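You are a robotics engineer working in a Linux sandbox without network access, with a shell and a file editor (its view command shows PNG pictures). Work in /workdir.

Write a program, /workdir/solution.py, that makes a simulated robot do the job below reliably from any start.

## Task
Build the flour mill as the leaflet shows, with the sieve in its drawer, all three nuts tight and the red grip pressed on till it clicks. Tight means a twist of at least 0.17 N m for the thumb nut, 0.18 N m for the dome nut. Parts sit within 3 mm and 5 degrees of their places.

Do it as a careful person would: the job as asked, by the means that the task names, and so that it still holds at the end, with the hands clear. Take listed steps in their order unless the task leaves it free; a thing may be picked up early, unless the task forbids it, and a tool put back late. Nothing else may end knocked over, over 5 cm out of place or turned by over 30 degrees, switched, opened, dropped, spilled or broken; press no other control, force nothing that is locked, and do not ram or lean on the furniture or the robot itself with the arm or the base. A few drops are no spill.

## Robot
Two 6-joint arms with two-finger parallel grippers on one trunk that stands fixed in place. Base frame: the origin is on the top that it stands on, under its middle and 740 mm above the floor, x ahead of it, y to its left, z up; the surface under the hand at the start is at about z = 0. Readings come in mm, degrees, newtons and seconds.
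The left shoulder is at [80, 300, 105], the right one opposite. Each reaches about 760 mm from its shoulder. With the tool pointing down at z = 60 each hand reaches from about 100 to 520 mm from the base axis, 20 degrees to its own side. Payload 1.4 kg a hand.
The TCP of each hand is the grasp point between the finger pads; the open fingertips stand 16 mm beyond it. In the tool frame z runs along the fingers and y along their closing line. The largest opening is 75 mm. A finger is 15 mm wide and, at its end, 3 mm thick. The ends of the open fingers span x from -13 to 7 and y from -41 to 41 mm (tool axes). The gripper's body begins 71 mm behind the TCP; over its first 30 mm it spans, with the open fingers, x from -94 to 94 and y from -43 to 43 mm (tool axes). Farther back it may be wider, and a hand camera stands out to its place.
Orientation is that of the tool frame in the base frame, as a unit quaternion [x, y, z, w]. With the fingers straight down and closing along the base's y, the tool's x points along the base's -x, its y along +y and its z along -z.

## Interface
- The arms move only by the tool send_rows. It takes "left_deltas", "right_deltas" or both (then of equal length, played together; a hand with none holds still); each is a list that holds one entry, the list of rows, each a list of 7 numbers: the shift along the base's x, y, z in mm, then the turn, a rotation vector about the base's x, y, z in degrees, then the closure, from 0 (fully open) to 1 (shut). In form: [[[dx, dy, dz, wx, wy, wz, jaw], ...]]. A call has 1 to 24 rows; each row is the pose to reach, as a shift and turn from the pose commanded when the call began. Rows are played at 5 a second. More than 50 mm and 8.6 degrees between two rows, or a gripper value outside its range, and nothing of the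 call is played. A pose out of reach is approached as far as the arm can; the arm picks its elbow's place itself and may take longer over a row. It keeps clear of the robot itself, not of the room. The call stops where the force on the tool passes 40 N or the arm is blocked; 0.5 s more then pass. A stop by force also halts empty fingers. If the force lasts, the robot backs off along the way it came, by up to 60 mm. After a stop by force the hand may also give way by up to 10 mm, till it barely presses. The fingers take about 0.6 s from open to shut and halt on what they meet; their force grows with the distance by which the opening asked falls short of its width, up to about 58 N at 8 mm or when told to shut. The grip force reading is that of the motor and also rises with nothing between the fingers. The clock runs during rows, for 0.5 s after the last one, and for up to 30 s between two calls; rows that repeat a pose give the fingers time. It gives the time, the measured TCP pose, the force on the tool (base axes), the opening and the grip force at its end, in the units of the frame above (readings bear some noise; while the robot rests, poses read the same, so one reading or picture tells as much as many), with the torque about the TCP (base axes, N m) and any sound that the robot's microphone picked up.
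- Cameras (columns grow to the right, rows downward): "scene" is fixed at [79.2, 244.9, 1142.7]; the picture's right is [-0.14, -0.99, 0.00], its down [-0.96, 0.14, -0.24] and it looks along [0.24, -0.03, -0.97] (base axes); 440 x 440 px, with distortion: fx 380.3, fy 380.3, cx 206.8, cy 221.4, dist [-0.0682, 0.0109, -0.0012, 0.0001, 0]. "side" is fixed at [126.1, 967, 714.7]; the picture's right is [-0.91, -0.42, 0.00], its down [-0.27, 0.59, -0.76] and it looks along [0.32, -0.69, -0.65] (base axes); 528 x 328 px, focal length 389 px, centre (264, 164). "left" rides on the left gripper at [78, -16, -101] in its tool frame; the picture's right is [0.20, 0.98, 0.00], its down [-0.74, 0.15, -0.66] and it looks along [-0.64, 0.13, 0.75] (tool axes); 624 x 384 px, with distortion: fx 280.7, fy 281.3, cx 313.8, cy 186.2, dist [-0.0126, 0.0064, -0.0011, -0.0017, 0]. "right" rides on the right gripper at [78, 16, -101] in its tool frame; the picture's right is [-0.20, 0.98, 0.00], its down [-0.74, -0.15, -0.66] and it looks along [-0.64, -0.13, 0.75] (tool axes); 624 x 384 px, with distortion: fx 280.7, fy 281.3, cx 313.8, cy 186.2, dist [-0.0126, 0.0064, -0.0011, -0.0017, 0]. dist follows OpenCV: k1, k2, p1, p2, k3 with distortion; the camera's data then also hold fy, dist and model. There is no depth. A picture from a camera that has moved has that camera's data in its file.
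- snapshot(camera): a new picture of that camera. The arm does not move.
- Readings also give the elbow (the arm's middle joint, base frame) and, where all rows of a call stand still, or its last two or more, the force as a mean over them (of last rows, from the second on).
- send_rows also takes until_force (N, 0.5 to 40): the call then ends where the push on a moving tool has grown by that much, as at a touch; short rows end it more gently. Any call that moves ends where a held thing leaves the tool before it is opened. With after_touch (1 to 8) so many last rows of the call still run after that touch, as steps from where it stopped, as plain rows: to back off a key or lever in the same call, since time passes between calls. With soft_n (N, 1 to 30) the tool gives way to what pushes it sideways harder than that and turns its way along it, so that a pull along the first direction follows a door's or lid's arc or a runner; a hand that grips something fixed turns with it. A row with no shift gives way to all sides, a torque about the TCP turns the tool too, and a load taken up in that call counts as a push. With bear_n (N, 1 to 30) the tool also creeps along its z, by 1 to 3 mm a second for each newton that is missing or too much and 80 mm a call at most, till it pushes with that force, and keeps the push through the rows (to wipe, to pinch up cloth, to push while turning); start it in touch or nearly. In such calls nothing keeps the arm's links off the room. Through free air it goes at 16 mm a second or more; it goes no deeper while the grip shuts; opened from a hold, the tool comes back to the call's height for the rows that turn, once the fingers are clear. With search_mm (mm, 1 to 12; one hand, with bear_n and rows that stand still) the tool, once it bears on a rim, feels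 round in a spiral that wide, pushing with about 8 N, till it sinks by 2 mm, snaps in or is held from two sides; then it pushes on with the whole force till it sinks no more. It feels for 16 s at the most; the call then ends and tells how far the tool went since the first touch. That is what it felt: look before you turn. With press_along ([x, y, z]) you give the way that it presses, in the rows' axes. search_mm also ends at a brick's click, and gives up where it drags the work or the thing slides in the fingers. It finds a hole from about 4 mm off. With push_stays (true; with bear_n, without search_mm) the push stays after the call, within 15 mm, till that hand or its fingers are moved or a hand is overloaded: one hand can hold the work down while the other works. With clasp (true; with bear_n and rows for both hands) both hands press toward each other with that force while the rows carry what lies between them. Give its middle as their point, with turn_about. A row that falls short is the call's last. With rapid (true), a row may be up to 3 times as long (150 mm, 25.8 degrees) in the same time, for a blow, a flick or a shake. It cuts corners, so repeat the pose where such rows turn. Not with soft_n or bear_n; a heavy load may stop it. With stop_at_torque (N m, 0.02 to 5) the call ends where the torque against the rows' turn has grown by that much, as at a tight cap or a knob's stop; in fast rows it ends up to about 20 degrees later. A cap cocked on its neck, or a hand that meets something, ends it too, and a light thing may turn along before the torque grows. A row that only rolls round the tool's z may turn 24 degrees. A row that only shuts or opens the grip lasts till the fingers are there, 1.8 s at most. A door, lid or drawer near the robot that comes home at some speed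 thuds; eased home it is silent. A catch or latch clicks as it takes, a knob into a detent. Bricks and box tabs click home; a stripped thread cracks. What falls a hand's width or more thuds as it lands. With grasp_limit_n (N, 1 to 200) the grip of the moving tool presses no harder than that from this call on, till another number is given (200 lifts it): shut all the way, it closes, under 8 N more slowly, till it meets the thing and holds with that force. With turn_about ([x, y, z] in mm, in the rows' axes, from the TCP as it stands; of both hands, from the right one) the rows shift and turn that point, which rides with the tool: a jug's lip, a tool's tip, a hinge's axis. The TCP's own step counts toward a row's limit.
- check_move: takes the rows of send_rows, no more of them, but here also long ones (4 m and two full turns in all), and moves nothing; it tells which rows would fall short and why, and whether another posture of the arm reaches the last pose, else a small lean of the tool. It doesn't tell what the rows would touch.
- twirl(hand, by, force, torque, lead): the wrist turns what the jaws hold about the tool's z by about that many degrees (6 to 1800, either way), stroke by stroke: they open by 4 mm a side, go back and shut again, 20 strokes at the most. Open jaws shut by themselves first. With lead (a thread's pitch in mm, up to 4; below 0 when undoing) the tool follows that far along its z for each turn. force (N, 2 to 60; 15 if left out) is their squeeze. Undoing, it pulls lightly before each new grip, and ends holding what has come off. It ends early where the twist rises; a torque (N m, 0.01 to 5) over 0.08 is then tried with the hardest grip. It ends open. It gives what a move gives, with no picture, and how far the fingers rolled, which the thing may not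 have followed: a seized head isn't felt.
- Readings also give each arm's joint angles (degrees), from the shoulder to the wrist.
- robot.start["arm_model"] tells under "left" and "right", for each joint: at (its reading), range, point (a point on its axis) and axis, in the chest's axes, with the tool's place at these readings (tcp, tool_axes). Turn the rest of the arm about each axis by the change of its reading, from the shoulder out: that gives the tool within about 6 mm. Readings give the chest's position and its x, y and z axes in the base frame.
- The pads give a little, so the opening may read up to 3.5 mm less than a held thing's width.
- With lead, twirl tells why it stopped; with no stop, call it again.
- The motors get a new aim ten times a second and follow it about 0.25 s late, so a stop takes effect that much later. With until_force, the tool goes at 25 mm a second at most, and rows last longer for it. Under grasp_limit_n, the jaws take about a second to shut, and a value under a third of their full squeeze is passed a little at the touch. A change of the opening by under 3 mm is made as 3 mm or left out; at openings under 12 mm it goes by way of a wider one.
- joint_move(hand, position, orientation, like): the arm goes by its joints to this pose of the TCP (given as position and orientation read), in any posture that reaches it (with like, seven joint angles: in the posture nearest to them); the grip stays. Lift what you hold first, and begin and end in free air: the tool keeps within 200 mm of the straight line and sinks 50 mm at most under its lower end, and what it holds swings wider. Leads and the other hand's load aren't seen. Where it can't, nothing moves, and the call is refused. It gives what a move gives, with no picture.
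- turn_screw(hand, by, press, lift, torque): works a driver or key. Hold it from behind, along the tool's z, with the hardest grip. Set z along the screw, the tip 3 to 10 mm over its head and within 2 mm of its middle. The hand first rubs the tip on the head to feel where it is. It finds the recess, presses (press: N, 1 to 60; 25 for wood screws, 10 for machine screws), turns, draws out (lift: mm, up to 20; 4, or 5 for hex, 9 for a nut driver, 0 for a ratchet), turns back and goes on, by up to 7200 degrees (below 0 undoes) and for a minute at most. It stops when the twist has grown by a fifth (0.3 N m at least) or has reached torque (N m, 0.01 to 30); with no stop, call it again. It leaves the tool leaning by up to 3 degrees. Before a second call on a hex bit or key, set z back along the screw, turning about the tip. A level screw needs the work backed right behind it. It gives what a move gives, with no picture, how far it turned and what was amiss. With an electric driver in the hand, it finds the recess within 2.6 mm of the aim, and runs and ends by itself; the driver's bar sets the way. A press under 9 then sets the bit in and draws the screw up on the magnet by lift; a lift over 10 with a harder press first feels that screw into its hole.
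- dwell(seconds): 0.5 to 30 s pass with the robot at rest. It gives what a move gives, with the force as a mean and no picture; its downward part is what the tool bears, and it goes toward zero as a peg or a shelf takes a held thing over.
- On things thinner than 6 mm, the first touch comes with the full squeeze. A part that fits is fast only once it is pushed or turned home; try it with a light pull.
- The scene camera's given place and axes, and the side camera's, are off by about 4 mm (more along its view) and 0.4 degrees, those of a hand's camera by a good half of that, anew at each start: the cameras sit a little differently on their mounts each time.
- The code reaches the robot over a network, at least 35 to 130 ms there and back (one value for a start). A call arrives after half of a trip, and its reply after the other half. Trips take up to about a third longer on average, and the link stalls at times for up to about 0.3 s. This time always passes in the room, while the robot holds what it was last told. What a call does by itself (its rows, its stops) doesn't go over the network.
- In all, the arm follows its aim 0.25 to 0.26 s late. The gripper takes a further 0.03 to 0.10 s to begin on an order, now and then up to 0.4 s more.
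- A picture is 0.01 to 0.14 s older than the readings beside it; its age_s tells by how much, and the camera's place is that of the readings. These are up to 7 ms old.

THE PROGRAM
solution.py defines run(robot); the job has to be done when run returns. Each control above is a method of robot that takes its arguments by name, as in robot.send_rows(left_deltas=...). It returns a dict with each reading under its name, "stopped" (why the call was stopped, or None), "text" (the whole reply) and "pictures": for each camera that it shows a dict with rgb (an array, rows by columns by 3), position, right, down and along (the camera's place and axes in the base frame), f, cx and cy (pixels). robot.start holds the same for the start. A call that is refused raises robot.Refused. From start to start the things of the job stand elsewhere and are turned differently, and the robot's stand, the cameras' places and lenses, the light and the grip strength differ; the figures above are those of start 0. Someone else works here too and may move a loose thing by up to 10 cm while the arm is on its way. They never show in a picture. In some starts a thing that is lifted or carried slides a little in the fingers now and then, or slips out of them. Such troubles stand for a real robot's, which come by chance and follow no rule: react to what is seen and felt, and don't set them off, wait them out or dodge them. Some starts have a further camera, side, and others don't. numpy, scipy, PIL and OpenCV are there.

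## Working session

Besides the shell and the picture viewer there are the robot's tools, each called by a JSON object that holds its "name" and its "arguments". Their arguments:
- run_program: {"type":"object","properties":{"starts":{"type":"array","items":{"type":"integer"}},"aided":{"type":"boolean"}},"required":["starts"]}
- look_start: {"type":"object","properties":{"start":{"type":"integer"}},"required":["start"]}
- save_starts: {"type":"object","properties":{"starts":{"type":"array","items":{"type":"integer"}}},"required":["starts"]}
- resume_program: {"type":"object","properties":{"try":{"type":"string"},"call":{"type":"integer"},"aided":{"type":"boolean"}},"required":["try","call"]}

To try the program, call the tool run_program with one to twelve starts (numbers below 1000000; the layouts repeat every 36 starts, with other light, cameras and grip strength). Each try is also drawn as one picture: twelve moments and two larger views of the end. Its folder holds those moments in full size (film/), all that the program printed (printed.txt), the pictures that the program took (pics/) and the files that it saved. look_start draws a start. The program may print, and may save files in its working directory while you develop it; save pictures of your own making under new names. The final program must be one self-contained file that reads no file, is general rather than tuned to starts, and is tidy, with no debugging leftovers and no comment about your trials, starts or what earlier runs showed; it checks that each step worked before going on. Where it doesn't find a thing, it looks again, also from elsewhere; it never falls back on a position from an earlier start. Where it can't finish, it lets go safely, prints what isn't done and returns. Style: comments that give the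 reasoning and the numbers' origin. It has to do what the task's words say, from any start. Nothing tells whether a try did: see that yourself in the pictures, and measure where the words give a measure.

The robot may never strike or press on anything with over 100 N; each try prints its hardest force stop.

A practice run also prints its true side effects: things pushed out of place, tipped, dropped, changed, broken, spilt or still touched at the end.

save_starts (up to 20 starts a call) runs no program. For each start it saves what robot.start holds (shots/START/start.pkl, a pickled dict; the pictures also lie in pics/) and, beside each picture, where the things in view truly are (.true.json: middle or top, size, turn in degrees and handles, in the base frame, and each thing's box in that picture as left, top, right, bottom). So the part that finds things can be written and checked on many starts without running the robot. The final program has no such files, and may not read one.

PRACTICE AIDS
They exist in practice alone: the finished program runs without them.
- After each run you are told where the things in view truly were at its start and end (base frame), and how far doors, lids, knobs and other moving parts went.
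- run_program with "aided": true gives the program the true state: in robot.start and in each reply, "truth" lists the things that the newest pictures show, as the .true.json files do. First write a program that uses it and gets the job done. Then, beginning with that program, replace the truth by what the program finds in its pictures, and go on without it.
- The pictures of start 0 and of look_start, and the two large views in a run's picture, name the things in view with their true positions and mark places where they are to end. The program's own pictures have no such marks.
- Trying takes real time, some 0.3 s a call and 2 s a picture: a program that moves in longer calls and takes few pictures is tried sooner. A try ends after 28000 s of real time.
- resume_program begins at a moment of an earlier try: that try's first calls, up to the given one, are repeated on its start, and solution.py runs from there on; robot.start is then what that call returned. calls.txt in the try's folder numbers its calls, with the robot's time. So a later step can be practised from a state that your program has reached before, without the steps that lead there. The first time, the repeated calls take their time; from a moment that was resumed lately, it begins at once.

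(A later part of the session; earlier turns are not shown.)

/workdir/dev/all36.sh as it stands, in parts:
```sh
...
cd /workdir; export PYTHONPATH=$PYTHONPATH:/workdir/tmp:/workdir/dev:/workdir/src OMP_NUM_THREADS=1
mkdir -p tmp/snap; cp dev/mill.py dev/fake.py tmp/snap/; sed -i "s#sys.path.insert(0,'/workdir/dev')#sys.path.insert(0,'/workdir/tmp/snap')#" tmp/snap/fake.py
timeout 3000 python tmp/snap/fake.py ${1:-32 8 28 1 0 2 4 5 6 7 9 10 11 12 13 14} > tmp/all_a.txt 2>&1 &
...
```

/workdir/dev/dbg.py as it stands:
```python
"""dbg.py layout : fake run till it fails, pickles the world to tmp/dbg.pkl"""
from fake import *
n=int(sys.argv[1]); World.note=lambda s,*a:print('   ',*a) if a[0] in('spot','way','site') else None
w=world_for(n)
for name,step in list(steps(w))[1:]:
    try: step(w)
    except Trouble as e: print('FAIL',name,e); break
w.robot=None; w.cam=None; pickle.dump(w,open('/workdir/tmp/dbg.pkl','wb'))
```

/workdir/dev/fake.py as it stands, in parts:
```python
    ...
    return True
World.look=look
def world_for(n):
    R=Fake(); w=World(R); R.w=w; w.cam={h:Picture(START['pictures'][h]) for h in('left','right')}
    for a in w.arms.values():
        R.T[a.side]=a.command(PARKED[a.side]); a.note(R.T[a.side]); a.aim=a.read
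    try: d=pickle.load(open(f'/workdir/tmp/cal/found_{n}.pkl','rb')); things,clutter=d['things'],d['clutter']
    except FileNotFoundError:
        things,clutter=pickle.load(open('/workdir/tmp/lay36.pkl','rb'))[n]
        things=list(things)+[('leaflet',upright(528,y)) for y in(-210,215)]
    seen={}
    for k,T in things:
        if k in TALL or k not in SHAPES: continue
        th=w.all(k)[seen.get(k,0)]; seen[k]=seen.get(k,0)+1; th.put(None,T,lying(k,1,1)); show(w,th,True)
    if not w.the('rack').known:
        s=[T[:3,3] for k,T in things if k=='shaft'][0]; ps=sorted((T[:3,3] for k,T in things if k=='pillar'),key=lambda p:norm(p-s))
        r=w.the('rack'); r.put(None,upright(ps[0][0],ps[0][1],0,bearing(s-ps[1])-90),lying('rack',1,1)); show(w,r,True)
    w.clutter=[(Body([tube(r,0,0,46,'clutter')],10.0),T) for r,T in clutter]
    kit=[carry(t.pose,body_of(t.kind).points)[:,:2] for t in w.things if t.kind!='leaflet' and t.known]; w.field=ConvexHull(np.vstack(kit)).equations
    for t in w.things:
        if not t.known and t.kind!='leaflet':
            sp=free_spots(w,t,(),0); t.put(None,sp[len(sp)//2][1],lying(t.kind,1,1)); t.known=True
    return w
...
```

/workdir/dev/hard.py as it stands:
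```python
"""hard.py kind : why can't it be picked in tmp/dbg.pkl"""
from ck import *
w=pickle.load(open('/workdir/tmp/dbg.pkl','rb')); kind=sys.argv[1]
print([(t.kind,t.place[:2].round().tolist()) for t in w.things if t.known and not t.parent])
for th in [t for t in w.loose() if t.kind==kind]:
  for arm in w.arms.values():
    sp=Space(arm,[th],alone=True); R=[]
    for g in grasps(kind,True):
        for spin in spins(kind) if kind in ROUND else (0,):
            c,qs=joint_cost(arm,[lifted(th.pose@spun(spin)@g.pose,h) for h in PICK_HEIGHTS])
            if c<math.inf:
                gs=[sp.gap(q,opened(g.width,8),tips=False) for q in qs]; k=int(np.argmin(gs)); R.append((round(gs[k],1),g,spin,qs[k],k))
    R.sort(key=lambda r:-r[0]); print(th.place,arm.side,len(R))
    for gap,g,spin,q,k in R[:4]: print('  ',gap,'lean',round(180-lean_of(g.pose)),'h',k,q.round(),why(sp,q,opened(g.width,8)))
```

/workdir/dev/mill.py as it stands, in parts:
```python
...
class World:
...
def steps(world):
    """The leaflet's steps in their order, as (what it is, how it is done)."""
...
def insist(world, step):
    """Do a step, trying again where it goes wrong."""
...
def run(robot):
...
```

```bash
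cd /workdir; export PYTHONPATH=$PYTHONPATH:/workdir/tmp:/workdir/dev:/workdir/src OMP_NUM_THREADS=1
python - <<'E'
import re
s=open('dev/fake.py').read()
s=s.replace("World.look=look\n","World.look=look\nmill.search=lambda w,*a,**k:None\n")
s=s.replace("w.field=ConvexHull(np.vstack(kit)).equations\n","w.field=ConvexHull(np.vstack(kit)).equations; w.table_end[1,3]=max(415,np.vstack(kit)[:,1].max()+20)\n")
open('dev/fake.py','w').write(s)
E
(timeout 400 python dev/dbg.py 32 > tmp/d32.txt 2>&1; python dev/hard.py cone >> tmp/d32.txt 2>&1) &
cat src/p60_world.py src/p70_handle.py; wait; 
```

```text
# ----------------------------------------------------------------------------
# The world as the program knows it, and how pictures improve that.
# ----------------------------------------------------------------------------

KIT = ["leaflet", "leaflet", "case", "drawer", "sieve", "rack", "shaft", "pillar", "pillar", "cone", "ring",
       "hopper", "bridge", "thumb nut", "thumb nut", "bush", "spacer", "crank", "dome nut", "grip"]
TALL = ("shaft", "pillar")
# How far parts that have been put in may be off their seats, in mm and degrees: the drawer may stand
# out, the bridge may jam askew, a pillar can't lean on its rod, and the crank turns freely.
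PLAY = {"sieve": (1.5, 1.5, 2, 2, 2, 1), "drawer": (0.5, 5, 0.3, 0.3, 0.3, 0.5), "bridge": (0.5, 0.5, 5, 3, 4, 0.5),
        "pillar": (0.3, 0.3, 5, 0.3, 0.3, 0), "crank": (0.8, 0.8, 3, 3, 3, 7)}

# The robot's own fixed parts, as the scene camera shows them: the mast, and the arms' feet and plates.
STAND = [tube(56, 0, 0, 70, "robot"), tube(36, 0, 70, 700, "robot"),
         *(tube(42, 0, 0, 105, "robot", (60, y)) for y in (-300, 300)),
         *(box(24, 98, y - 103, y + 103, 0, 8, "robot") for y in (-300, 300))]
WALL = box(695, 750, -800, 800, 0, 600, "room")
# Behind the left arm a counter, with things on it, begins where the table ends.
COUNTER = box(-300, 15, 0, 500, 0, 450, "room")


def pose_spread(shifts, turns, about):
    """Nudges of one sigma each, as columns, with the turns taken about a point."""
    return adjoint(pose(about)) @ np.diag([*shifts, *turns])


def rests(kind):
    """The angles at which a thing can rest on the table; the shaft is too slim to stand."""
    return [0] * (kind != "shaft") + list(dict.fromkeys(fall.lean for fall in FALLS if fall.kind == kind))


def rest_of(kind, T):
    return min([0, *rests(kind)], key=lambda lean: abs(lean - lean_of(T)))


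@functools.lru_cache(maxsize=None)
def resting(kind, lean):
    """The pose of a thing on the table that is tipped about its y axis, with its middle over the origin."""
    body, T = body_of(kind), pose(axes=ry(lean))
    return shifted(T, -np.r_[carry(T, body.middle)[:2], carry(T, body.points)[:, 2].min()])


def laid(kind, T):
    """The pose in which a thing that is nearly at T rests on the table."""
    (x, y, _), lean = carry(T, body_of(kind).middle), rest_of(kind, T)
    return upright(x, y, 0, bearing(T[:3, 2]) if lean else yaw_of(T)) @ resting(kind, lean)


def lying(kind, shift, turn, lean=0):
    """The spread, as nudges of one sigma each, of a thing that rests on the table."""
    if lean in (0, 180):
        return np.diag([shift, shift, 0.05, 0.05, 0.05, 0 if kind in ROUND else turn])
    T = resting(kind, lean)
    tip = 0.3 if kind in TALL else 3
    return adjoint(inverse(T)) @ pose_spread((shift, shift, 0.4), (0, tip, turn), carry(T, body_of(kind).middle))


def lay(thing, T, shift, turn):
    thing.put(None, laid(thing.kind, T), lying(thing.kind, shift, turn, rest_of(thing.kind, T)))


def in_rack(thing, rack, y):
    thing.put(rack, pose((0, y, RACK_FLOOR)), [0.8, 0.8, 0.5, 1, 1, 0])


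def fallen(thing):
    """The angle at which a thing lies on the table, 0 if it stands or is not on the table."""
    return 0 if thing.parent else rest_of(thing.kind, thing.pose)


class World:
    def __init__(self, robot):
        self.robot, self.belief = robot, Belief()
        self.random = np.random.default_rng(0)
        self.things = [Thing(self.belief, kind) for kind in KIT]
        racked = [self.the("shaft"), *self.all("pillar")]
        for thing, (_, y) in zip(racked, RACKED):
            in_rack(thing, self.the("rack"), y)
        self.table_end = pose((0, 415, 0))  # to the left, the table reaches past the arm's plate at least
        self.obstacles = [(Body([solid], 14.0), np.eye(4)) for solid in (*STAND[:2], *STAND[4:], WALL)]
        self.obstacles.append((Body([COUNTER], 14.0), self.table_end))
        self.arms = {side: Arm(self, side) for side in ARM_BASE}
        self.builder, self.helper = self.arms["left"], self.arms["right"]
        self.overhead = Frame(self.belief, None, Picture(robot.start["pictures"]["scene"]).reported,
                              [4, 4, 8, 0.5, 0.5, 0.5])
        self.tones, self.seen, self.heard = {}, {}, ""
        self.leeway = 0.0  # by so many mm a plan may cut the usual gaps, once a step has failed with them
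        self.shunned = []  # poses of the tool at which taking a thing has failed
        self.clutter, self.field = [], None  # strange things, and the part of the table that the kit lay on

    def all(self, kind):
        return [thing for thing in self.things if thing.kind == kind]

    def the(self, kind):
        return self.all(kind)[0]

    def loose(self):
        """The parts that lie on the table."""
        return [t for t in self.things if t.known and not t.parent and t.kind not in ("case", "rack", "leaflet")]

    def other(self, arm):
        return next(a for a in self.arms.values() if a is not arm)

    def holder(self, thing):
        return next((arm for arm in self.arms.values() if arm.held is thing), None)

    def call(self, name, **arguments):
        try:
            reply = getattr(self.robot, name)(**arguments)
        except self.robot.Refused as refusal:
            raise Trouble(f"{name} was refused: {refusal}") from None
        self.heard += str(reply.get("heard") or "")
        for side, arm in self.arms.items():
            if side + "_position" in reply:
                arm.note(read_pose(reply, side))
                arm.width = float(reply[side + "_gripper_width"])
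                arm.force = np.array(reply.get(side + "_mean force", reply[side + "_wrist_force"]), float)
                arm.torque = np.array(reply[side + "_ft_torque"], float)
        return reply

    def hiders(self, but=None):
        """All that may stand between a camera and a thing."""
        bodies = [(t.solids, t.pose) for t in self.things if t.known and t is not but]
        return bodies + [(hand_solids(round(arm.width, 1)), arm.pose) for arm in self.arms.values()]

    def balance(self, picture, camera, eye):
        """Cameras differ in brightness and colour cast, so colours are judged against the table's."""
        pixels = np.stack(np.meshgrid(*(np.arange(4, n, 12) for n in picture.size)), -1).reshape(-1, 2)
        rays = picture.rays(pixels) @ eye[:3, :3].T
        x, y, _ = (eye[:3, 3] - rays * (eye[2, 3] / np.minimum(rays[:, 2:], -1e-6))).T
        bare = (x > 0) & (x < 500) & (np.abs(y) < 500)
        bare[bare] = cast(self.hiders(), eye[:3, 3], rays[bare])[1] < 0
        if bare.sum() > 60 or camera not in self.tones and bare.any():
            self.tones[camera] = np.median(picture.tone[pixels[bare, 1], pixels[bare, 0]], axis=0)
        picture.table = self.tones.get(camera, np.median(picture.tone, axis=(0, 1)))

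    def snapshot(self, arm=None):
        """A picture from an arm's camera, or else from the scene camera."""
        camera = arm.side if arm else "scene"
        picture = Picture(self.call("snapshot", camera=camera)["pictures"][camera])
        if arm:
            arm.note(picture.reported @ inverse(arm.mount))  # given to more digits than the reading
        self.balance(picture, camera, (arm.eye if arm else self.overhead).pose)
        return picture

    def set_mount(self, arm, picture):
        """The fingers are at a known place in the tool's frame: they show how the camera sits."""
        link = self.belief.link(arm.tool, arm.eye)
        found = fit(picture, arm.eye.pose, hand_solids(round(arm.width, 1)), arm.pose, [],
                    link @ self.belief.cov @ link.T, self.random)
        if found and found.edge > 0.4:
            self.belief.learn(link, found.weight, found.pull)

    def doubts(self, thing):
        """What may have happened to a thing unseen, as (nudge, covariance): a slide between the fingers,
        a push on the table, or a part not being quite down."""
        if self.holder(thing):
            slide = adjoint(inverse(thing.local)) @ pose_spread((3, 0.3, 3), (0.5, 5, 0.5), (0, 0, FINGER_TIP - 4))
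            along = np.diag(np.square([0, 0, 10 if thing.kind in TALL else 2, 0, 0, 0]))
            return [(np.zeros(6), slide @ slide.T + along)]
        if not thing.parent:
            spread = lying(thing.kind, 6, 12 if fallen(thing) else 5, fallen(thing))
            return [(np.zeros(6), spread @ spread.T)]
        nudges = [np.zeros(6)]
        if thing.kind == "sieve":  # it may hang on the drawer's rim by any of its sides
            nudges += [np.r_[0, 0, 11, 13.5 * heading(angle)] for angle in (0, 90, 180, 270)]
        return [(nudge, np.diag(np.square(PLAY.get(thing.kind, (0.5, 0.5, 4, 2, 2, 0))))) for nudge in nudges]

    def measure(self, picture, eye, thing, wary=False):
        """Fit one thing to a picture and learn from it. True if it was seen, False if it is not
        where it should be, None if too little of it is in view. When wary, wider searches are made too."""
        link, hiders = self.belief.link(thing, eye), self.hiders(thing)
        cov = link @ self.belief.cov @ link.T

        def attempt(nudge, doubt):
            return fit(picture, eye.pose, thing.solids, nudged(thing.pose, nudge), hiders, cov + doubt, self.random)

        found, mishap = attempt(np.zeros(6), 0), None
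        if found is None or found.count < 20:
            return None
        for doubt in self.doubts(thing) if wary or thing.kind == "crank" else ():
            wide = attempt(*doubt)
            if wide and wide.good and wide.count > 0.5 * found.count and wide.score > found.score + 0.06:
                found, mishap = wide, doubt
        if mishap:
            thing.correct(mishap[0])
            self.belief.cov[thing.rows, thing.rows] += mishap[1]
        self.log_fit(picture, eye, thing, found, bool(mishap))
        if found.good:
            self.belief.learn(self.belief.link(thing, eye), found.weight, found.pull)
        return found.good if found.good or found.count >= 40 or thing.kind in ROUND else None

    def log_fit(self, *details):
        pass

    def look(self, arm, *wanted, extra=2):
        """Take a picture with a hand's camera and measure the wanted things, after the `extra` others
        that show largest, which steady the estimate. Tells whether all the wanted ones were seen."""
        picture = self.snapshot(arm)
        eye = inverse(arm.eye.pose)
        sizes = {}
        for thing in self.things:
            body = body_of(thing.kind)
            middle = carry(eye @ thing.pose, body.middle)
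            near = 0 < middle[2] < 420 and picture.inside(picture.project(middle))
            if thing in wanted or near and thing.known and thing.kind != "leaflet":
                sizes[thing] = body.reach / norm(middle) * (1.0 if thing.solids[0].colour in TONES else 0.2)
        order = sorted(sizes, key=sizes.get, reverse=True)
        spare = [thing for thing in order if thing not in wanted][extra:]
        self.seen = {thing: self.measure(picture, arm.eye, thing, thing in wanted[:1] or thing in wanted and thing.parent)
                     for thing in order if thing not in spare}
        return all(self.seen[thing] for thing in wanted)
# ----------------------------------------------------------------------------
# Taking hold of things and carrying them.
# ----------------------------------------------------------------------------

# A hold: where the fingertips go in the thing's frame, which way the fingers lean, the width between
# them, and the least, best and greatest lean. The arm reaches the top of the mill only with the hand
# leaning outward, and a part keeps the lean it was picked with; the camera would meet the table
# beyond some 40 degrees.
Hold = collections.namedtuple("Hold", "point yaws width leans")
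HOLDS = {
    # The case is turned by its green seat, with a rod passing between the fingers.
    "case": [Hold((0, 0, 75.0), (-24, -12, 0, 12, 24, 156, 168, 180, 192, 204), 69.4, (20, 20, 20))],
    # The inner finger goes into the sieve and clamps its wall to the drawer's front.
    "drawer": [Hold((0, -65.5, 34), (0, 180), 13.0, (-10, 5, 35))],
    "sieve": [Hold((x, 0, 10), (90, -90), 2.0, (0, 15, 45)) for x in (-42.5, 42.5)]
    + [Hold((0, y, 10), (0, 180), 2.0, (0, 15, 45)) for y in (-51.5, 51.5)],
    "shaft": [Hold((0, 0, 66), (0,), 11.4, (15, 25, 55))],
    "cone": [Hold((0, 0, 1.8), (0,), 35.4, (10, 35, 45))],
    "ring": [Hold((0, 0, 19), (0,), 60.0, (10, 45, 50))],
    "hopper": [Hold((0, y, 36), (0,), 3.5, (10, 30, 45)) for y in (-42.3, 42.3)],
    "pillar": [Hold((0, 0, 57), (0,), 17.0, (10, 30, 45))],
    "bridge": [Hold((0, 0, 1.8), (0, 180), 30.0, (10, 35, 40))],
    "thumb nut": [Hold((0, 0, 2.2), (0,), 24.0, (10, 30, 40))],
    "bush": [Hold((0, 0, 9), (0,), 28.0, (10, 30, 40))],
    "spacer": [Hold((0, 0, 1.8), (0,), 26.0, (10, 30, 40))],
    "crank": [Hold((0, 0, 1.8), (0, 180, -25, 25, 155, 205), 24.0, (10, 35, 40)),
              Hold((CRANK_PIN_X, 0, 12.0), range(0, 360, 30), 8.0, (10, 30, 45))],
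    "dome nut": [Hold((0, 0, 2.5), (0,), 25.0, (10, 35, 40))],
    "grip": [Hold((0, 0, 20), (0,), 31.6, (10, 35, 45))],
}
Grasp = collections.namedtuple("Grasp", "pose width cost")  # the tool's pose in the thing's frame


def leaning(point, yaw, lean):
    """The tool's pose with the fingers leaning toward `yaw` and their lowest corner at the point's
    height, set back so that the point's plumb line runs well inside their faces."""
    axes = rz(yaw) @ ry(-lean) @ FINGERS_DOWN
    back = float(np.clip(FINGER_FRONT - lean / 8, 2.8, FINGER_FRONT))
    corners = np.array([(FINGER_FRONT, 0, FINGER_TIP), (-7, 0, FINGER_TIP - 1)]) @ axes.T
    return pose(point - heading(yaw) * back - np.r_[corners[0, :2], corners[:, 2].min()], axes)


def grasps(kind, any_lean=False):
    """The grasps that may serve on the mill; a thing that is only moved aside may be taken at any lean."""
    return [Grasp(leaning(hold.point, yaw, lean), hold.width, abs(lean - hold.leans[1]) / 10)
            for hold in HOLDS[kind] for yaw in hold.yaws
            for lean in (range(-40, 61, 5) if any_lean else range(hold.leans[0], hold.leans[2] + 1, 5))]


@functools.lru_cache(maxsize=None)
def grasps_across(kind, lean, end):
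    """Grasps on a part that has fallen and rests at `lean`, with which the hand can roll it on to `end`
    and still be clear of the table."""
    T, found = resting(kind, lean), []
    for fall in (fall for fall in FALLS if (fall.kind, fall.lean) == (kind, lean)):
        x, y, z = carry(T, fall.point)
        fingers = fingers_body(round(opened(fall.width, 8)))
        for yaw, tilt in itertools.product((0, 180), range(-50, 56, 5)):
            G = inverse(T) @ leaning(np.array([x, y, max(1.8, z - 7)]), yaw, tilt)
            palm, tips = (min(carry(resting(kind, at) @ G, body.points)[:, 2].min() for at in (lean, end))
                          for body in (PALM, fingers))
            if palm > 6 and tips > 1 and all(b.gap(G, body_of(kind), np.eye(4), 2.0) > 1 for b in (PALM, fingers)):
                found.append(Grasp(G, fall.width, abs(tilt) / 20 + gap_cost(palm) / 2))
    return found


def spins(kind):
    """The turns about its axis that leave a thing looking the same."""
    return range(0, 360, 15) if kind in ROUND else (0, 180) if kind in ("bridge", "sieve") else (0,)


def spun(angle):
    return upright(0, 0, 0, angle)


def lifted(T, height):
    return shifted(T, UP * height)


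def opened(width, play):
    return min(FULL_OPENING, width + 2 * play)


def joint_cost(arm, poses):
    """0 for poses that the arm takes with ease, more near the ends of its joints, infinite beyond.
    Plans leave 3 degrees for what is learnt on the way."""
    qs = [arm.joints_for(T) for T in poses]
    room = min(joint_room(q) for q in qs)
    if room < (1 if arm.held else 3):
        return math.inf, qs
    return max(0, 12 - room) / 4 + (abs(qs[0][5]) + abs(qs[0][4])) / 90, qs


def gap_cost(gap):
    return math.inf if gap < 2.5 else max(0.0, 12 - gap) ** 2 / 20


def cheapest(choices, extra):
    """Of (cost, choice) pairs the one that is cheapest with extra(choice) added, which is slow to find."""
    best = (math.inf, None)
    for cost, choice in sorted(choices, key=lambda item: item[0]):
        if cost >= best[0]:
            break
        cost += extra(choice)
        if cost < best[0]:
            best = (cost, choice)
    return best


PICK_HEIGHTS = (0, 15, 35)


def plan_pick(space, kind, T, grasp):
    """The cost of taking a thing at T with this grasp, and the spin at which that is."""
    choices, turns = [], spins(kind) if kind in ROUND else (0,)
    opening, world = opened(grasp.width, 8), space.arm.world
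    if kind in ROUND and abs(T[2, 2]) < 0.995:  # turning about a tipped axis takes one finger toward the table
        turns = [0] + [spin for spin in (-30, -15, 15, 30)
                       if carry(T @ spun(spin) @ grasp.pose, fingers_body(round(opening)).points)[:, 2].min() > 2]
    for spin in turns:
        tool = T @ spun(spin) @ grasp.pose
        cost, qs = joint_cost(space.arm, [lifted(tool, h) for h in PICK_HEIGHTS])
        choices.append((cost + 6 * sum(norm(difference(tool, bad)) < 25 for bad in world.shunned), (spin, qs)))
    cost, choice = cheapest(choices, lambda c: gap_cost(min(space.gap(q, opening, tips=False) for q in c[1])
                                                        + world.leeway))
    return cost, choice and choice[0]


def settle(arm, goal, point, sideways, up=1.0, tries=6):
    """Bring a point of the tool to where it is at the goal pose. The joints stick and then slip by
    about a millimetre, so this takes a few pushes."""
    lag = (arm.aim - arm.read)[:3, 3]
    for attempt in range(tries):
        if norm((arm.aim - arm.read)[:3, 3] - lag) > 7:  # more than friction explains: something is in the way
            break
        miss = carry(goal, point) - carry(arm.pose, point)
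        askew = norm(difference(goal, arm.pose)[3:])
        landed = attempt > 1 and -2 < miss[2] < 0  # the fingertips may be on the table already
        if norm(miss[:2]) < sideways and (abs(miss[2]) < up or landed) and askew < 1.5:
            return True
        # Small turns are left alone: correcting them would set more joints slipping.
        arm.push(goal if askew > 1.0 else shifted(arm.pose, miss * (1.0 if attempt < 3 else 0.7)))
    return False


def reach_for(arm, thing, grasp, spin, heights):
    """Bring the open fingers down round a thing, measuring it from above and again from each of the heights."""
    def goal(height=0.0):
        return lifted(thing.pose @ spun(spin) @ grasp.pose, height)

    world = arm.world
    arm.grip(opened(grasp.width, 8))
    space, qs = Space(arm), {height: arm.joints_for(goal(height)) for height in (60, 48)}
    top = next((h for h, q in qs.items() if joint_room(q) > 3 and space.gap(q, arm.width) > 6), PICK_HEIGHTS[-1])
    arm.travel(goal(top))
    if not world.look(arm, thing):
        arm.move(goal(top - 10))
        # A thing that the search has found at the same place again is there, though it shows badly.
        if not world.look(arm, thing) and not thing.misses(thing.place):
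            raise Lost(thing)
    missed = 0
    for height in heights:
        if arm.move(goal(height), step=10, until_force=14):
            raise Trouble(f"the fingers met something over the {thing.kind}")
        world.look(arm, thing, extra=1)
        missed += world.seen[thing] is False
    if missed > 1 and not thing.parent and not thing.misses(thing.place):
        raise Lost(thing)
    settle(arm, goal(), (FINGER_FRONT, 0, FINGER_TIP), 1.2, 0.7)


def shut_on(arm, thing, grasp, spin=0):
    width = arm.grip(0)
    if abs(width - grasp.width + 1) > min(4, grasp.width * 0.6 + 1) or width < grasp.width / 2:
        arm.grip(opened(grasp.width, 8))
        raise Lost(thing, "is not between the fingers")
    thing.local = thing.local @ spun(spin)
    thing.hand_to(arm.tool)
    arm.held, arm.clasp = thing, width


def take_hold(arm, thing, grasp, spin):
    arm.world.other(arm).park()
    arm.world.shunned.append(thing.pose @ spun(spin) @ grasp.pose)
    reach_for(arm, thing, grasp, spin, (22, 3))
    shut_on(arm, thing, grasp, spin)
    arm.world.shunned.pop()
    centre_in_fingers(arm, thing, grasp)
    arm.world.look(arm, thing, extra=0)


def pick(arm, thing, grasp, spin):
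    """Take a thing up from where it stands, and see how it then hangs in the fingers."""
    take_hold(arm, thing, grasp, spin)
    arm.withdraw(30)
    for _ in range(3):
        thing.loosen([0.3, 0.3, 0.3, 1.0, 1.0, 0.5])
        arm.world.look(arm, thing, extra=0)
        if thing.place[2] > 25:
            return
        arm.withdraw(36 - thing.place[2])


def centre_in_fingers(arm, thing, grasp):
    """Shutting moves the thing to the middle between the fingers and squares it to their faces."""
    belief = thing.belief
    to_thing = adjoint(inverse(thing.local))
    free = to_thing @ np.diag([0.3, 4.0, 0.3, 3.0, 0.5, 3.0])
    belief.cov[thing.rows, thing.rows] += free @ free.T
    link = adjoint(thing.local) @ belief.link(thing, arm.tool)
    miss = difference(inverse(thing.local @ grasp.pose), np.eye(4))
    weight = np.diag(np.array([0, 1 / 0.3, 0, 1 / 0.6, 0, 0 if thing.kind in ROUND else 1 / 0.8]) ** 2)
    if thing.kind in ROUND:  # only its axis is squared, which leans in the tool's frame
        about = np.r_[0, 0, 0, np.cross(thing.local[:3, 2], (0, 1, 0))]
        weight[3, 3] = 0
        weight += np.outer(about, about) / 0.6 ** 2
    belief.learn(link, weight, weight @ miss)


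def put_down(arm, thing, T):
    """Set the held thing down at T. If that is somewhat tilted, it settles as the fingers open."""
    world = arm.world

    def goal(height):
        return lifted(T @ inverse(thing.local), height)

    arm.travel(goal(30))
    world.look(arm, thing)
    arm.move(goal(4), step=8)
    arm.push(goal(0), step=3)
    arm.glide(lifted(arm.aim, -5), 3)
    left, unrest = thing.pose, abs(lean_of(T) - rest_of(thing.kind, T))
    arm.release(7)
    lay(thing, left, 2 + unrest / 8, 3 + unrest / 4)
    arm.withdraw(45)
    if not world.look(arm, thing):
        raise Lost(thing, "does not stand where it was put")
```

```bash
cd /workdir; cat tmp/d32.txt; cat src/p75_fetch.py src/p95_run.py
```

```text
    way sieve 6.4 left 10 [np.float64(5.5)]
    site 21.6 [431.9 471.5] 2 to [335.9 407.5] -121 ['ring']
    spot ring left [249.9 220. ] -60 4.5 lean 0
    site 17.5 [431.9 471.5] 2 to [335.9 407.5] -121 []
    site 12.7 [344.1 414. ] -112 to [344.1 414. ] -112 ['thumb nut']
    spot thumb nut left [390. 580.] 15 3.4 lean 0
    site 9.3 [344.1 414. ] -112 to [344.1 414. ] -112 []
    way drawer inf left None [np.float64(0.6)]
    spot drawer left [140.  542.7] -210 3.2 lean 0
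    way drawer 1.7 left 5 [np.float64(0.6)]
    way shaft 0.1 left 25 [np.float64(0.0)]
    way cone inf left None [np.float64(5.1)]
    spot thumb nut left [230. 580.] 60 1.5 lean 0
    spot bush right [350. 180.] 30 4.9 lean 0
FAIL the cone the cone seems to lie where neither hand gets at it
[('leaflet', [525.0, -224.0]), ('leaflet', [537.0, 528.0]), ('case', [344.0, 414.0]), ('rack', [399.0, 268.0]), ('cone', [149.0, 316.0]), ('ring', [250.0, 220.0]), ('hopper', [423.0, 137.0]), ('bridge', [176.0, 691.0]), ('thumb nut', [230.0, 580.0]), ('thumb nut', [390.0, 580.0]), ('bush', [350.0, 180.0]), ('spacer', [175.0, 110.0]), ('crank', [313.0, 648.0]), ('dome nut', [258.0, 305.0]), ('grip', [286.0, 141.0])]
[148.5 316.5   0. ] left 278
   0.8 lean 40 h 1 [ 52.  10. 137.  70. -15.  18.] [(0.8, 'palm', 'own'), (16.8, 'fingers', 'table'), (19.1, 'palm', 'table')]
   0.1 lean 30 h 2 [ 49.  -4. 138.  73. -13.  23.] [(0.1, 'palm', 'own'), (26.0, 'palm', 'bridge'), (26.0, 'palm', 'bush')]
   -0.0 lean 35 h 0 [ 50.   7. 140.  65. -14.  21.] [(-0.0, 'palm', 'own'), (1.8, 'fingers', 'table'), (14.2, 'palm', 'table')]
   -2.6 lean 25 h 0 [-30.  -6. 146.  62.  12. -28.] [(-2.6, 'palm', 'own'), (1.1, 'palm', 'ring'), (1.8, 'fingers', 'table')]
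[148.5 316.5   0. ] right 31
   -11.9 lean 55 h 0 [76. 48. 75.  4. 23. 17.] [(-11.9, 'palm', 'table'), (-8.7, 'palm', 'otherarm'), (1.8, 'fingers', 'table')]
   -14.5 lean 45 h 0 [80. 52. 62. 20.  7.  7.] [(-14.5, 'palm', 'otherarm'), (1.8, 'fingers', 'table'), (9.0, 'links', 'otherarm')]
   -14.8 lean 50 h 0 [77. 51. 66. 15. 21. 19.] [(-14.8, 'palm', 'otherarm'), (0.7, 'palm', 'table'), (1.8, 'fingers', 'table')]
   -15.7 lean 55 h 0 [80. 45. 81. -2.  8.  6.] [(-15.7, 'palm', 'otherarm'), (-11.9, 'palm', 'table'), (1.8, 'fingers', 'table')]
# ----------------------------------------------------------------------------
# Getting a part into a hand, by way of a free spot if need be.
# ----------------------------------------------------------------------------

ELBOW_ROOM = Body([tube(85, 0, 0, 60, "room")], 12.0)


def best_pick(space, kind, T, choices):
    """Of (cost, grasp, ...) choices the cheapest for taking a thing at T: its cost, spin and the choice."""
    found = {}

    def extra(n):
        cost, found[n] = plan_pick(space, kind, T, choices[n][1])
        return cost

    cost, n = cheapest([(choice[0], n) for n, choice in enumerate(choices)], extra)
    return (cost, None, None) if n is None else (cost, found[n], choices[n])


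def reach_cost(arm, kind, T, grasp):
    """What the joints alone say of a grasp on a thing at T, with a round thing facing the arm."""
    poses = [T @ grasp.pose]
    if kind in ROUND and T[2, 2] > 0.995:
        poses = [upright(*T[:3, 3], arm.radial(T[:3, 3]) + turn) @ grasp.pose for turn in (0, 100, -100, 180)]
    costs = (joint_cost(arm, [at, lifted(at, PICK_HEIGHTS[-1])])[0] for at in poses)
    return next((cost for cost in costs if cost < math.inf), math.inf)


def free_spots(world, thing, reserved, lean):
    """(cost, pose), best first, for places where the thing, tipped by that angle, would be well clear
    of all else. They lie where the kit lay, so they are on the table for sure."""
    body, spots = body_of(thing.kind), []
    space = Space(world.builder, [thing], reserved, alone=True)
    for x, y in itertools.product(range(130, 510, 20), range(-400, 620, 20)):
        far = [norm((x, y) - arm.origin[:2, 3]) for arm in (world.builder, world.helper)]
        if min(far) < 185 or far[0] > 570:
            continue
        for yaw in (0,) if thing.kind in ROUND and not lean else range(0, 360, 30):
            T = upright(x, y, 0, yaw) @ resting(thing.kind, lean)
            if (carry(T, body.points[::5])[:, :2] @ world.field[:, :2].T + world.field[:, 2]).max() < 5:
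                gap = space.gap_of(body, T, 45.0)
                if gap < -body.reach / 3:
                    break
                if gap > 12:
                    spots.append(((45 - gap) / 8 + abs(far[0] - 330) / 100, T))
    return sorted(spots, key=lambda spot: spot[0])


def best_spot(world, thing, carriers, wanted, reserved, lean):
    """Where to put a thing, and by which of the (cost, arm, grasp, ...) carriers, so that the building
    arm can then take it by one of the wanted grasps. Failing that, any spot is a step on the way."""
    kind, builder, choices = thing.kind, world.builder, []
    spaces = {arm: Space(arm, [thing], alone=True) for arm in world.arms.values()}
    for cost, T in free_spots(world, thing, reserved, lean):
        carrying = sorted((c[0] + reach_cost(c[1], kind, T, c[2]), n) for n, c in enumerate(carriers))
        if carrying[0][0] < math.inf:
            taking = min([40] + [g.cost + reach_cost(builder, kind, T, g) for g in wanted]) if wanted else 0
            choices += [(cost + more + taking, cost, T, carriers[n]) for more, n in carrying[:3] if more < math.inf]
        if sum(choice[0] < 30 for choice in choices) > 300:
            break
    best = (math.inf, None, None)
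    for n, (least, cost, T, carrier) in enumerate(sorted(choices, key=lambda choice: choice[0])[:400]):
        if best[0] < least + n / 10:  # the longer the search, the more it settles for
            break
        putting, spin = plan_pick(spaces[carrier[1]], kind, T, carrier[2])
        cost += carrier[0] + putting
        if cost < best[0] and wanted:
            cost += min(40, best_pick(spaces[builder], kind, T, [(g.cost, g) for g in wanted])[0])
        if cost < best[0]:
            best = (cost, T @ spun(spin), carrier)
    if best[1] is None:
        raise Trouble(f"no free spot for the {kind}")
    world.note("spot", kind, best[2][1].side, best[1][:2, 3], round(bearing(best[1][:3, 1]) - 90), round(best[0], 1), "lean", lean)
    return best[1:]


def carriers_of(world, thing, end, without=()):
    """Some different ways to take a thing up and have it end at that angle, as (cost, arm, grasp, spin)."""
    kind, carriers = thing.kind, []
    tiers = [grasps_across(kind, fallen(thing), end)] if fallen(thing) else [grasps(kind), grasps(kind, any_lean=True)]
    for tier, arm in itertools.product(tiers, world.arms.values()):
        space = Space(arm, [thing, *without], alone=True)
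        choices = [(g.cost / 2, g) for g in tier]
        for _ in range(0 if tier is not tiers[0] and any(carrier[0] < 5 for carrier in carriers) else 4):
            cost, spin, choice = best_pick(space, kind, thing.pose, choices)
            if choice is None:
                break
            carriers.append((cost + 2 * (arm is not world.builder), arm, choice[1], spin))
            choices = [c for c in choices if norm(difference(c[1].pose, choice[1].pose)) > 12]
    return carriers


def easy_grasps(thing):
    return [grasp for grasp in grasps(thing.kind) if grasp.cost < 0.6 and not fallen(thing)]


def relay(world, thing, wanted, reserved=(), patience=2):
    """Move a thing to a free spot, with either arm. If its neighbours hem it in, they go first."""
    lean = fallen(thing)
    carriers = carriers_of(world, thing, lean)
    near = sorted((t for t in world.loose() if t is not thing),
                  key=lambda t: body_of(t.kind).gap(t.pose, body_of(thing.kind), thing.pose, 150.0))[:4]
    if not carriers and patience and near and carriers_of(world, thing, lean, near):
        neighbour = next((t for t in near if carriers_of(world, thing, lean, [t])), near[0])
        relay(world, neighbour, easy_grasps(neighbour), [*reserved, (ELBOW_ROOM, thing.pose)], patience - 1)
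        return relay(world, thing, wanted, reserved, patience - 1)
    if not carriers:
        raise Lost(thing, "seems to lie where neither hand gets at it")
    T, (_, arm, grasp, spin) = best_spot(world, thing, carriers, wanted, reserved, lean)
    pick(arm, thing, grasp, spin)
    return put_down(arm, thing, T)


def roll_over(world, thing):
    """Bring a part that has fallen a step nearer to standing. Near the table the hand can tip by 80
    degrees in all, so a part that is upside down goes onto its side first, and one that is let go within
    three quarters of the angle at which it would topple settles by itself."""
    kind, lean = thing.kind, fallen(thing)
    foot, side = SHAPES[kind][0].profile[1, 0], rests(kind)[1]
    topples = math.degrees(math.atan2(foot, body_of(kind).middle[2]))
    ends = range(0, math.ceil(min(0.75 * topples, min(rests(kind)[1:]) / 2)), 8) if lean < 180 else (side, 100, 108)
    for end in ends:
        carriers = carriers_of(world, thing, end)
        if carriers:
            T, (_, arm, grasp, spin) = best_spot(world, thing, carriers, [], (), end)
            pick(arm, thing, grasp, spin)
            return put_down(arm, thing, T)
    # No hand gets at it from the side that it takes to roll it, so it is first laid another way round.
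    return relay(world, thing, [grasp._replace(cost=grasp.cost + end / 8) for end in ends
                                for grasp in grasps_across(kind, lean, end)])


def grasp_of(arm):
    """The grasp that an arm truly has on what it holds."""
    return Grasp(inverse(arm.held.local), arm.clasp, 0)


def set_aside(arm):
    """Put the held thing on the table: standing if the grasp lets it, else lying."""
    thing, grasp = arm.held, grasp_of(arm)
    for lean in [*rests(thing.kind), 0]:
        tool = resting(thing.kind, lean) @ grasp.pose
        if carry(tool, PALM.points)[:, 2].min() > 3 and tool[2, 2] < 0:
            return put_down(arm, thing, best_spot(arm.world, thing, [(0, arm, grasp)], [], (), lean)[0])
    raise Trouble(f"the {thing.kind} can't be put down as it is held")


def ways_to_take(world, thing, plan):
    """The cheapest way to take a thing by a grasp that also serves at its goal, as (cost, arm, spin,
    grasp), and the grasps that would serve the building arm. plan(space, grasp) tells that cost."""
    ways, wanted, usable = [], [], grasps(thing.kind)
    if fallen(thing):  # only a long part leaves the hand room to take it straight from lying to its place
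        usable = grasps_across(thing.kind, fallen(thing), 0) if thing.kind in TALL else []
    for arm in (world.builder, world.helper):
        space = Space(arm, [thing], alone=True)
        choices = [(g.cost + plan(space, g), g) for g in usable]
        cost, spin, choice = best_pick(space, thing.kind, thing.pose, choices)
        ways.append((cost + 2 * (arm is not world.builder), arm, spin, choice and choice[1]))
        if arm is world.builder:
            wanted = [g._replace(cost=cost) for cost, g in sorted(choices, key=lambda c: c[0])[:8] if cost < math.inf]
    return min(ways, key=lambda way: way[0]), wanted


def fetch(world, thing, plan):
    """Get a thing into a hand, by a grasp that also serves at its goal. Returns that arm."""
    arm = world.holder(thing)
    if arm and plan(Space(arm, [thing]), grasp_of(arm)) < math.inf:
        return arm
    if arm:
        set_aside(arm)
    moves = 0
    for _ in range(7):
        (cost, arm, spin, grasp), wanted = ways_to_take(world, thing, plan)
        world.note("way", thing.kind, round(cost, 1), arm.side, grasp and round(180 - lean_of(grasp.pose)), [round(g.cost, 1) for g in wanted[:1]])
        # A grasp that is very cramped where the thing lies is worse than moving the thing once.
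        if cost < (wanted[0].cost + 12 if wanted and not moves else math.inf):
            pick(arm, thing, grasp, spin)
            return arm
        if wanted and moves < 3:
            relay(world, thing, wanted)
            moves += 1
        elif fallen(thing) and thing.kind != "shaft":
            roll_over(world, thing)
        else:
            break
    raise Trouble(f"no grasp takes the {thing.kind} to its place")
# ----------------------------------------------------------------------------
# The job.
# ----------------------------------------------------------------------------


ATTEMPTS = 9


def steps(world):
    """The leaflet's steps in their order, as (what it is, how it is done)."""
    part = functools.partial
    yield "finding the parts", survey
    yield "the sieve", part(fit_part, thing=world.the("sieve"), seat=SIEVE_SEAT)
    yield "the drawer", fit_drawer
    unused = list(world.things)
    for seat in STACK[:STACK.index(CRANK_SEAT)]:
        thing = next(t for t in unused if t.kind == seat.kind)
        unused.remove(thing)
        yield f"the {seat.kind}", part(fit_part, thing=thing, seat=seat)
        if seat.pitch:
            yield f"tightening the {seat.kind}", part(tighten_thumb_nut, nut=thing, seat=seat)
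    yield "the crank", fit_crank
    yield "the dome nut", part(fit_part, thing=world.the("dome nut"), seat=DOME_SEAT)
    yield "tightening the dome nut", tighten_dome_nut
    yield "pointing the crank", point_crank
    yield "the grip", fit_grip
    yield "pointing the crank again", point_crank


def recover(world, trouble):
    """Get the empty hands clear, and find again what was lost."""
    for arm in world.arms.values():
        if not arm.held and norm(arm.joints.read - PARKED[arm.side]) > 8:
            with contextlib.suppress(Trouble):
                arm.release(6)
                arm.withdraw(45)
    if isinstance(trouble, Lost):
        thing = trouble.thing
        thing.missed.append(thing.place)
        if thing.parent is None or thing.parent.kind == "rack":
            if not search(world, thing):
                show(world, thing, True)


def insist(world, step):
    """Do a step, trying again where it goes wrong."""
    for attempt in range(ATTEMPTS):
        world.leeway = min(attempt, 3)
        try:
            return step(world)
        except Trouble as trouble:
            if attempt == ATTEMPTS - 1:
                raise
            print(f"Trying again: {trouble}.")
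            world.note("TROUBLE", trouble)
            with contextlib.suppress(Trouble):
                recover(world, trouble)


def run(robot):
    world = World(robot)
    todo = list(steps(world))
    try:
        while todo:
            insist(world, todo[0][1])
            del todo[0]
        print("The mill is built.")
    except Trouble as trouble:
        print(f"Giving up: {trouble}. Not done: {', '.join(name for name, _ in todo)}.")
    for arm in world.arms.values():
        with contextlib.suppress(Trouble):
            if arm.held:
                set_aside(arm)
        with contextlib.suppress(Trouble):
            arm.park()
```

```bash
cd /workdir; export PYTHONPATH=$PYTHONPATH:/workdir/tmp:/workdir/dev:/workdir/src OMP_NUM_THREADS=1
(timeout 500 python dev/fake.py 32 -v > tmp/f32.txt 2>&1) &
cat > tmp/prof24.py <<'E'
from fake import *
import cProfile,pstats
World.note=lambda s,*a:print('   ',*a)
w=world_for(24)
for name,step in list(steps(w))[1:]:
    print(name)
    if name=='the ring':
        cProfile.run('insist(w,step)','/workdir/tmp/p.prof'); pstats.Stats('/workdir/tmp/p.prof').sort_stats('cumtime').print_stats(22); break
    insist(w,step)
E
timeout 500 python tmp/prof24.py 2>&1 | cut -c1-150 | tail -50; wait; cat tmp/f32.txt | cut -c1-300
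```

```text
    end [-0.2 -0.  -3.  -0.   0.  -0. ]
    seated True [0. 0. 0. 0. 0. 0.]
the cone
    way cone 6.1 left 40 [np.float64(5.1)]
    aligned [-0.  -0.   2.5 -0.   0.  -0. ]
    sank to [ -0.2  -0.1 -11.   -0.    0.   -0. ]
    aligned [-0.  -0.   2.5 -0.   0.  -0. ]
    sank to [ -0.2  -0.1 -11.   -0.    0.   -0. ]
    end [-0. -0. -0. -0.  0. -0.]
    seated True [0. 0. 0. 0. 0. 0.]
the ring
    way ring 6.3 left 50 [np.float64(3.0)]
    aligned [-0.  -0.1  2.5 -0.   0.  -0. ]
    sank to [ -0.3  -0.5 -11.1  -0.    0.   -0. ]
    aligned [-0.  -0.1  2.5 -0.   0.  -0. ]
    sank to [ -0.2  -0.4 -10.9  -0.    0.   -0. ]
    end [-0.2 -0.4 -3.  -0.   0.  -0. ]
    seated True [0. 0. 0. 0. 0. 0.]
Sun Dec 27 16:37:13 2026    /workdir/tmp/p.prof

         56803625 function calls (56789589 primitive calls) in 231.890 seconds

   Ordered by: cumulative time
   List reduced from 375 to 22 due to restriction <22>

   ncalls  tottime  percall  cumtime  percall filename:lineno(function)
        1    0.000    0.000  231.890  231.890 {built-in method builtins.exec}
        1    0.000    0.000  231.890  231.890 <string>:1(<module>)
        1    0.000    0.000  231.890  231.890 /workdir/dev/mill.py:3102(insist)
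        1    0.000    0.000  231.890  231.890 /workdir/dev/mill.py:2494(fit_part)
        1    0.000    0.000  231.868  231.868 /workdir/dev/mill.py:2464(bring)
    42498    4.783    0.000  229.021    0.005 /workdir/dev/mill.py:1145(gap)
        2    0.000    0.000  226.962  113.481 /workdir/dev/mill.py:997(travel)
        2    0.004    0.002  226.961  113.480 /workdir/dev/mill.py:990(go)
        2    0.057    0.029  226.881  113.440 /workdir/dev/mill.py:1177(route)
      900    0.006    0.000  225.835    0.251 {built-in method builtins.all}
     2839    0.034    0.000  225.753    0.080 /workdir/dev/mill.py:1215(<genexpr>)
     2071    0.036    0.000  225.719    0.109 /workdir/dev/mill.py:1195(free)
     2071    0.875    0.000  225.673    0.109 /workdir/dev/mill.py:1166(free_between)
   106141    3.781    0.000  158.574    0.001 /workdir/dev/mill.py:1139(gap_of)
   395336    4.717    0.000  150.867    0.000 /workdir/dev/mill.py:1088(gap)
   945980   33.544    0.000  130.353    0.000 /workdir/dev/mill.py:1079(distance)
        1    0.000    0.000  126.079  126.079 /workdir/dev/mill.py:2344(lower)
        1    0.000    0.000  105.278  105.278 /workdir/dev/mill.py:2246(fetch)
        1    0.000    0.000  101.023  101.023 /workdir/dev/mill.py:2035(pick)
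        1    0.000    0.000  101.013  101.013 /workdir/dev/mill.py:2025(take_hold)
        1    0.000    0.000  101.002  101.002 /workdir/dev/mill.py:1989(reach_for)
   155963   30.061    0.000   65.642    0.000 /workdir/dev/mill.py:232(distance)


the sieve
    way sieve 6.4 left 10 [np.float64(5.5)]
    aligned [-0.  -0.   2.5 -0.   0.   0. ]
    sank to [ -0.1  -0.  -11.   -0.    0.    0. ]
    end [-0.1 -0.  -0.  -0.   0.   0. ]
    seated True [0. 0. 0. 0. 0. 0.]
the drawer
    site 21.6 [431.9 471.5] 2 to [335.9 407.5] -121 ['ring']
    spot ring left [249.9 220. ] -60 4.5 lean 0
    site 17.5 [431.9 471.5] 2 to [335.9 407.5] -121 []
    case [-96.3 -64.1  -0. ] -123 -24
    case [-70.6 -47.2  -0. ] -90 -24
    case [-45.2 -30.3  -0. ] -57 -24
    case [-19.7 -13.2  -0. ] -24 -24
    case [-7.7 -5.1 -0. ] -9 -24
    site 12.7 [344.1 414. ] -112 to [344.1 414. ] -112 ['thumb nut']
    spot thumb nut left [390. 580.] 15 3.4 lean 0
    site 9.3 [344.1 414. ] -112 to [344.1 414. ] -112 []
    way drawer inf left None [np.float64(0.6)]
    spot drawer left [140.  542.7] -210 3.2 lean 0
    way drawer 1.7 left 5 [np.float64(0.6)]
    drawer [   0.1 -135.1   23.8   -0.    -0.    -0. ]
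    drawer [   0.2 -125.6    7.8   -0.    -0.    -0. ]
    ledge [   0.1 -121.5    0.6   -0.1   -0.    -0. ]
    drawer [  0.1 -80.2  -0.2  -0.1  -0.   -0. ]
    drawer [  0.1 -55.3  -0.2  -0.1  -0.   -0. ]
    drawer [  0.  -34.2  -0.2  -0.1  -0.   -0. ]
    home True [0. 0. 0. 0. 0. 0.]
the shaft
    way shaft 0.1 left 25 [np.float64(0.0)]
    aligned [-0.1  0.   2.5  0.   0.  -0. ]
    sank to [ -0.3   0.  -11.    0.    0.   -0. ]
    end [-0.2  0.  -3.   0.   0.   0. ]
    seated True [0. 0. 0. 0. 0. 0.]
the cone
    way cone inf left None [np.float64(5.1)]
    spot thumb nut left [230. 580.] 60 1.5 lean 0
    spot bush right [350. 180.] 30 4.9 lean 0
Trying again: the cone seems to lie where neither hand gets at it.
    TROUBLE the cone seems to lie where neither hand gets at it
    way cone inf left None [np.float64(4.9)]
    spot ring left [129.9 600. ] 75 1.3 lean 0
    spot cone left [190. 500.] -180 14.4 lean 0
Trying again: no clear way.
    TROUBLE no clear way
    aligned [ 0.   0.   2.5  0.  -0.   0. ]
    sank to [  0.    0.1 -11.    0.   -0.    0. ]
    aligned [ 0.   0.   2.5  0.  -0.   0. ]
    sank to [  0.    0.1 -11.    0.   -0.    0. ]
    end [ 0.   0.1 -3.   0.  -0.   0. ]
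    seated True [0. 0. 0. 0. 0. 0.]
the ring
    way ring 3.0 left 50 [np.float64(3.0)]
    aligned [-0.  -0.1  2.5 -0.   0.  -0. ]
    sank to [ -0.2  -0.4 -11.1  -0.    0.   -0. ]
    aligned [-0.  -0.1  2.5 -0.   0.  -0. ]
    sank to [ -0.2  -0.4 -10.9  -0.    0.   -0. ]
    end [-0.2 -0.4 -3.  -0.   0.  -0. ]
    seated True [0. 0. 0. 0. 0. 0.]
the hopper
    way hopper 0.4 left 30 [np.float64(0.4)]
    aligned [-0.1 -0.   2.5 -0.   0.  -0. ]
    sank to [ -0.3  -0.  -11.1  -0.    0.   -0. ]
    aligned [-0.1 -0.   2.5 -0.   0.  -0. ]
    sank to [ -0.3  -0.  -11.   -0.    0.   -0. ]
    end [-0.3 -0.  -3.  -0.   0.  -0. ]
    seated True [0. 0. 0. 0. 0. 0.]
the pillar
    way pillar 3.4 left 30 [np.float64(3.3)]
    aligned [-0.   0.   2.5  0.   0.   0. ]
    sank to [ -0.2   0.  -11.    0.    0.    0. ]
    end [-0.  0. -0.  0.  0.  0.]
    seated True [0. 0. 0. 0. 0. 0.]
the pillar
    way pillar 4.0 left 30 [np.float64(3.9)]
    aligned [-0.   0.   2.5  0.   0.   0. ]
    sank to [ -0.2   0.  -11.    0.    0.    0. ]
    end [-0.1  0.  -0.   0.   0.   0. ]
    seated True [0. 0. 0. 0. 0. 0.]
the bridge
    way bridge 2.7 left 35 [np.float64(1.2)]
    aligned [-0.   0.   2.5  0.   0.  -0. ]
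    sank to [ -0.1   0.1 -11.    0.    0.   -0. ]
    aligned [-0.   0.   2.5  0.   0.  -0. ]
    sank to [ -0.1   0.1 -11.    0.    0.   -0. ]
    end [-0.   0.1 -3.   0.   0.  -0. ]
    seated True [0. 0. 0. 0. 0. 0.]
the thumb nut
    way thumb nut 0.2 left 30 [np.float64(0.2)]
    aligned [-0.  -0.   2.5 -0.   0.  -0. ]
    sank to [ -0.1  -0.  -11.   -0.    0.   -0. ]
    end [-0.1 -0.  -3.  -0.   0.  -0. ]
    seated True [0. 0. 0. 0. 0. 0.]
tightening the thumb nut
    stroke 30 70 -60
    left 6.0
    left 5.64
    left 5.28
    left 4.92
    left 4.56
    left 4.19
    left 3.83
    left 3.47
    left 3.11
    left 2.75
    left 2.39
    left 2.03
    torque [0.0, 0.0, 0.0]
    twist 130 False
    left 1.67
    torque [0.0, 0.0, 0.0]
    twist 130 False
    left 1.31
    torque [0.0, 0.0, 0.0]
    twist 130 False
    left 0.94
    torque [0.0, 0.0, 0.0]
    twist 130 False
    left 0.58
    torque [0.0, 0.0, 0.0]
    twist 130 False
    left 0.22
    torque [0.0, 0.0, 0.0]
    twist 130 False
    left -0.14
    torque [0.0, 0.0, 0.0]
    twist 0 True
    torque [0.0, 0.0, 0.0]
    torque [0.0, 0.0, 0.0]
    check 0 True
the thumb nut
    way thumb nut 1.0 left 30 [np.float64(0.6)]
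    aligned [-0.  -0.   2.5 -0.   0.  -0. ]
    sank to [ -0.2  -0.  -11.   -0.    0.   -0. ]
    end [-0.2 -0.  -3.  -0.   0.  -0. ]
    seated True [0. 0. 0. 0. 0. 0.]
tightening the thumb nut
    stroke 30 70 -60
    left 6.0
    left 5.64
    left 5.28
    left 4.92
    left 4.56
    left 4.19
    left 3.83
    left 3.47
    left 3.11
    left 2.75
    left 2.39
    left 2.03
    torque [0.0, 0.0, 0.0]
    twist 130 False
    left 1.67
    torque [0.0, 0.0, 0.0]
    twist 130 False
    left 1.31
    torque [0.0, 0.0, 0.0]
    twist 130 False
    left 0.94
    torque [0.0, 0.0, 0.0]
    twist 130 False
    left 0.58
    torque [0.0, 0.0, 0.0]
    twist 130 False
    left 0.22
    torque [0.0, 0.0, 0.0]
    twist 130 False
    left -0.14
    torque [0.0, 0.0, 0.0]
    twist 0 True
    torque [0.0, 0.0, 0.0]
    torque [0.0, 0.0, 0.0]
    check 0 True
the bush
    way bush 4.4 left 30 [np.float64(4.3)]
    aligned [-0.   0.   2.5  0.   0.   0. ]
    sank to [ -0.2   0.  -11.    0.    0.    0. ]
    aligned [-0.   0.   2.5  0.   0.   0. ]
    sank to [ -0.2   0.  -11.    0.    0.    0. ]
    aligned [-0.   0.   2.5  0.   0.   0. ]
    sank to [ -0.2   0.  -11.    0.    0.    0. ]
    end [-0.2  0.  -3.   0.   0.   0. ]
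    seated True [0. 0. 0. 0. 0. 0.]
the spacer
    way spacer 2.0 left 25 [np.float64(1.5)]
    aligned [-0.   0.   2.5  0.   0.   0. ]
    sank to [ -0.2   0.  -11.    0.    0.    0. ]
    end [-0.1  0.  -3.   0.   0.   0. ]
    seated True [0. 0. 0. 0. 0. 0.]
the crank
    crank turns [[16.4]
 [40. ]]
    way crank inf left None []
Trying again: no grasp takes the crank to its place.
    TROUBLE no grasp takes the crank to its place
    crank turns [[16.4]
 [40. ]]
    way crank inf left None []
Trying again: no grasp takes the crank to its place.
    TROUBLE no grasp takes the crank to its place
    crank turns [[16.4]
 [40. ]]
    way crank inf left None []
Trying again: no grasp takes the crank to its place.
    TROUBLE no grasp takes the crank to its place
    crank turns [[16.4]
 [40. ]]
    way crank inf left None []
Trying again: no grasp takes the crank to its place.
    TROUBLE no grasp takes the crank to its place
    crank turns [[16.4]
 [40. ]]
    way crank inf left None []
Trying again: no grasp takes the crank to its place.
    TROUBLE no grasp takes the crank to its place
    crank turns [[16.4]
 [40. ]]
    way crank inf left None []
Trying again: no grasp takes the crank to its place.
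    TROUBLE no grasp takes the crank to its place
    crank turns [[16.4]
 [40. ]]
    way crank inf left None []
Trying again: no grasp takes the crank to its place.
    TROUBLE no grasp takes the crank to its place
    crank turns [[16.4]
 [40. ]]
    way crank inf left None []
Trying again: no grasp takes the crank to its place.
    TROUBLE no grasp takes the crank to its place
    crank turns [[16.4]
 [40. ]]
    way crank inf left None []
32 FAIL the crank: no grasp takes the crank to its place in insist fit_crank fit_part bring fetch cpu 190 sim 884 calls 511 pics 194 relays [] sites [] 0 hard [] ['the drawer 30', 'the cone 127'] 
```

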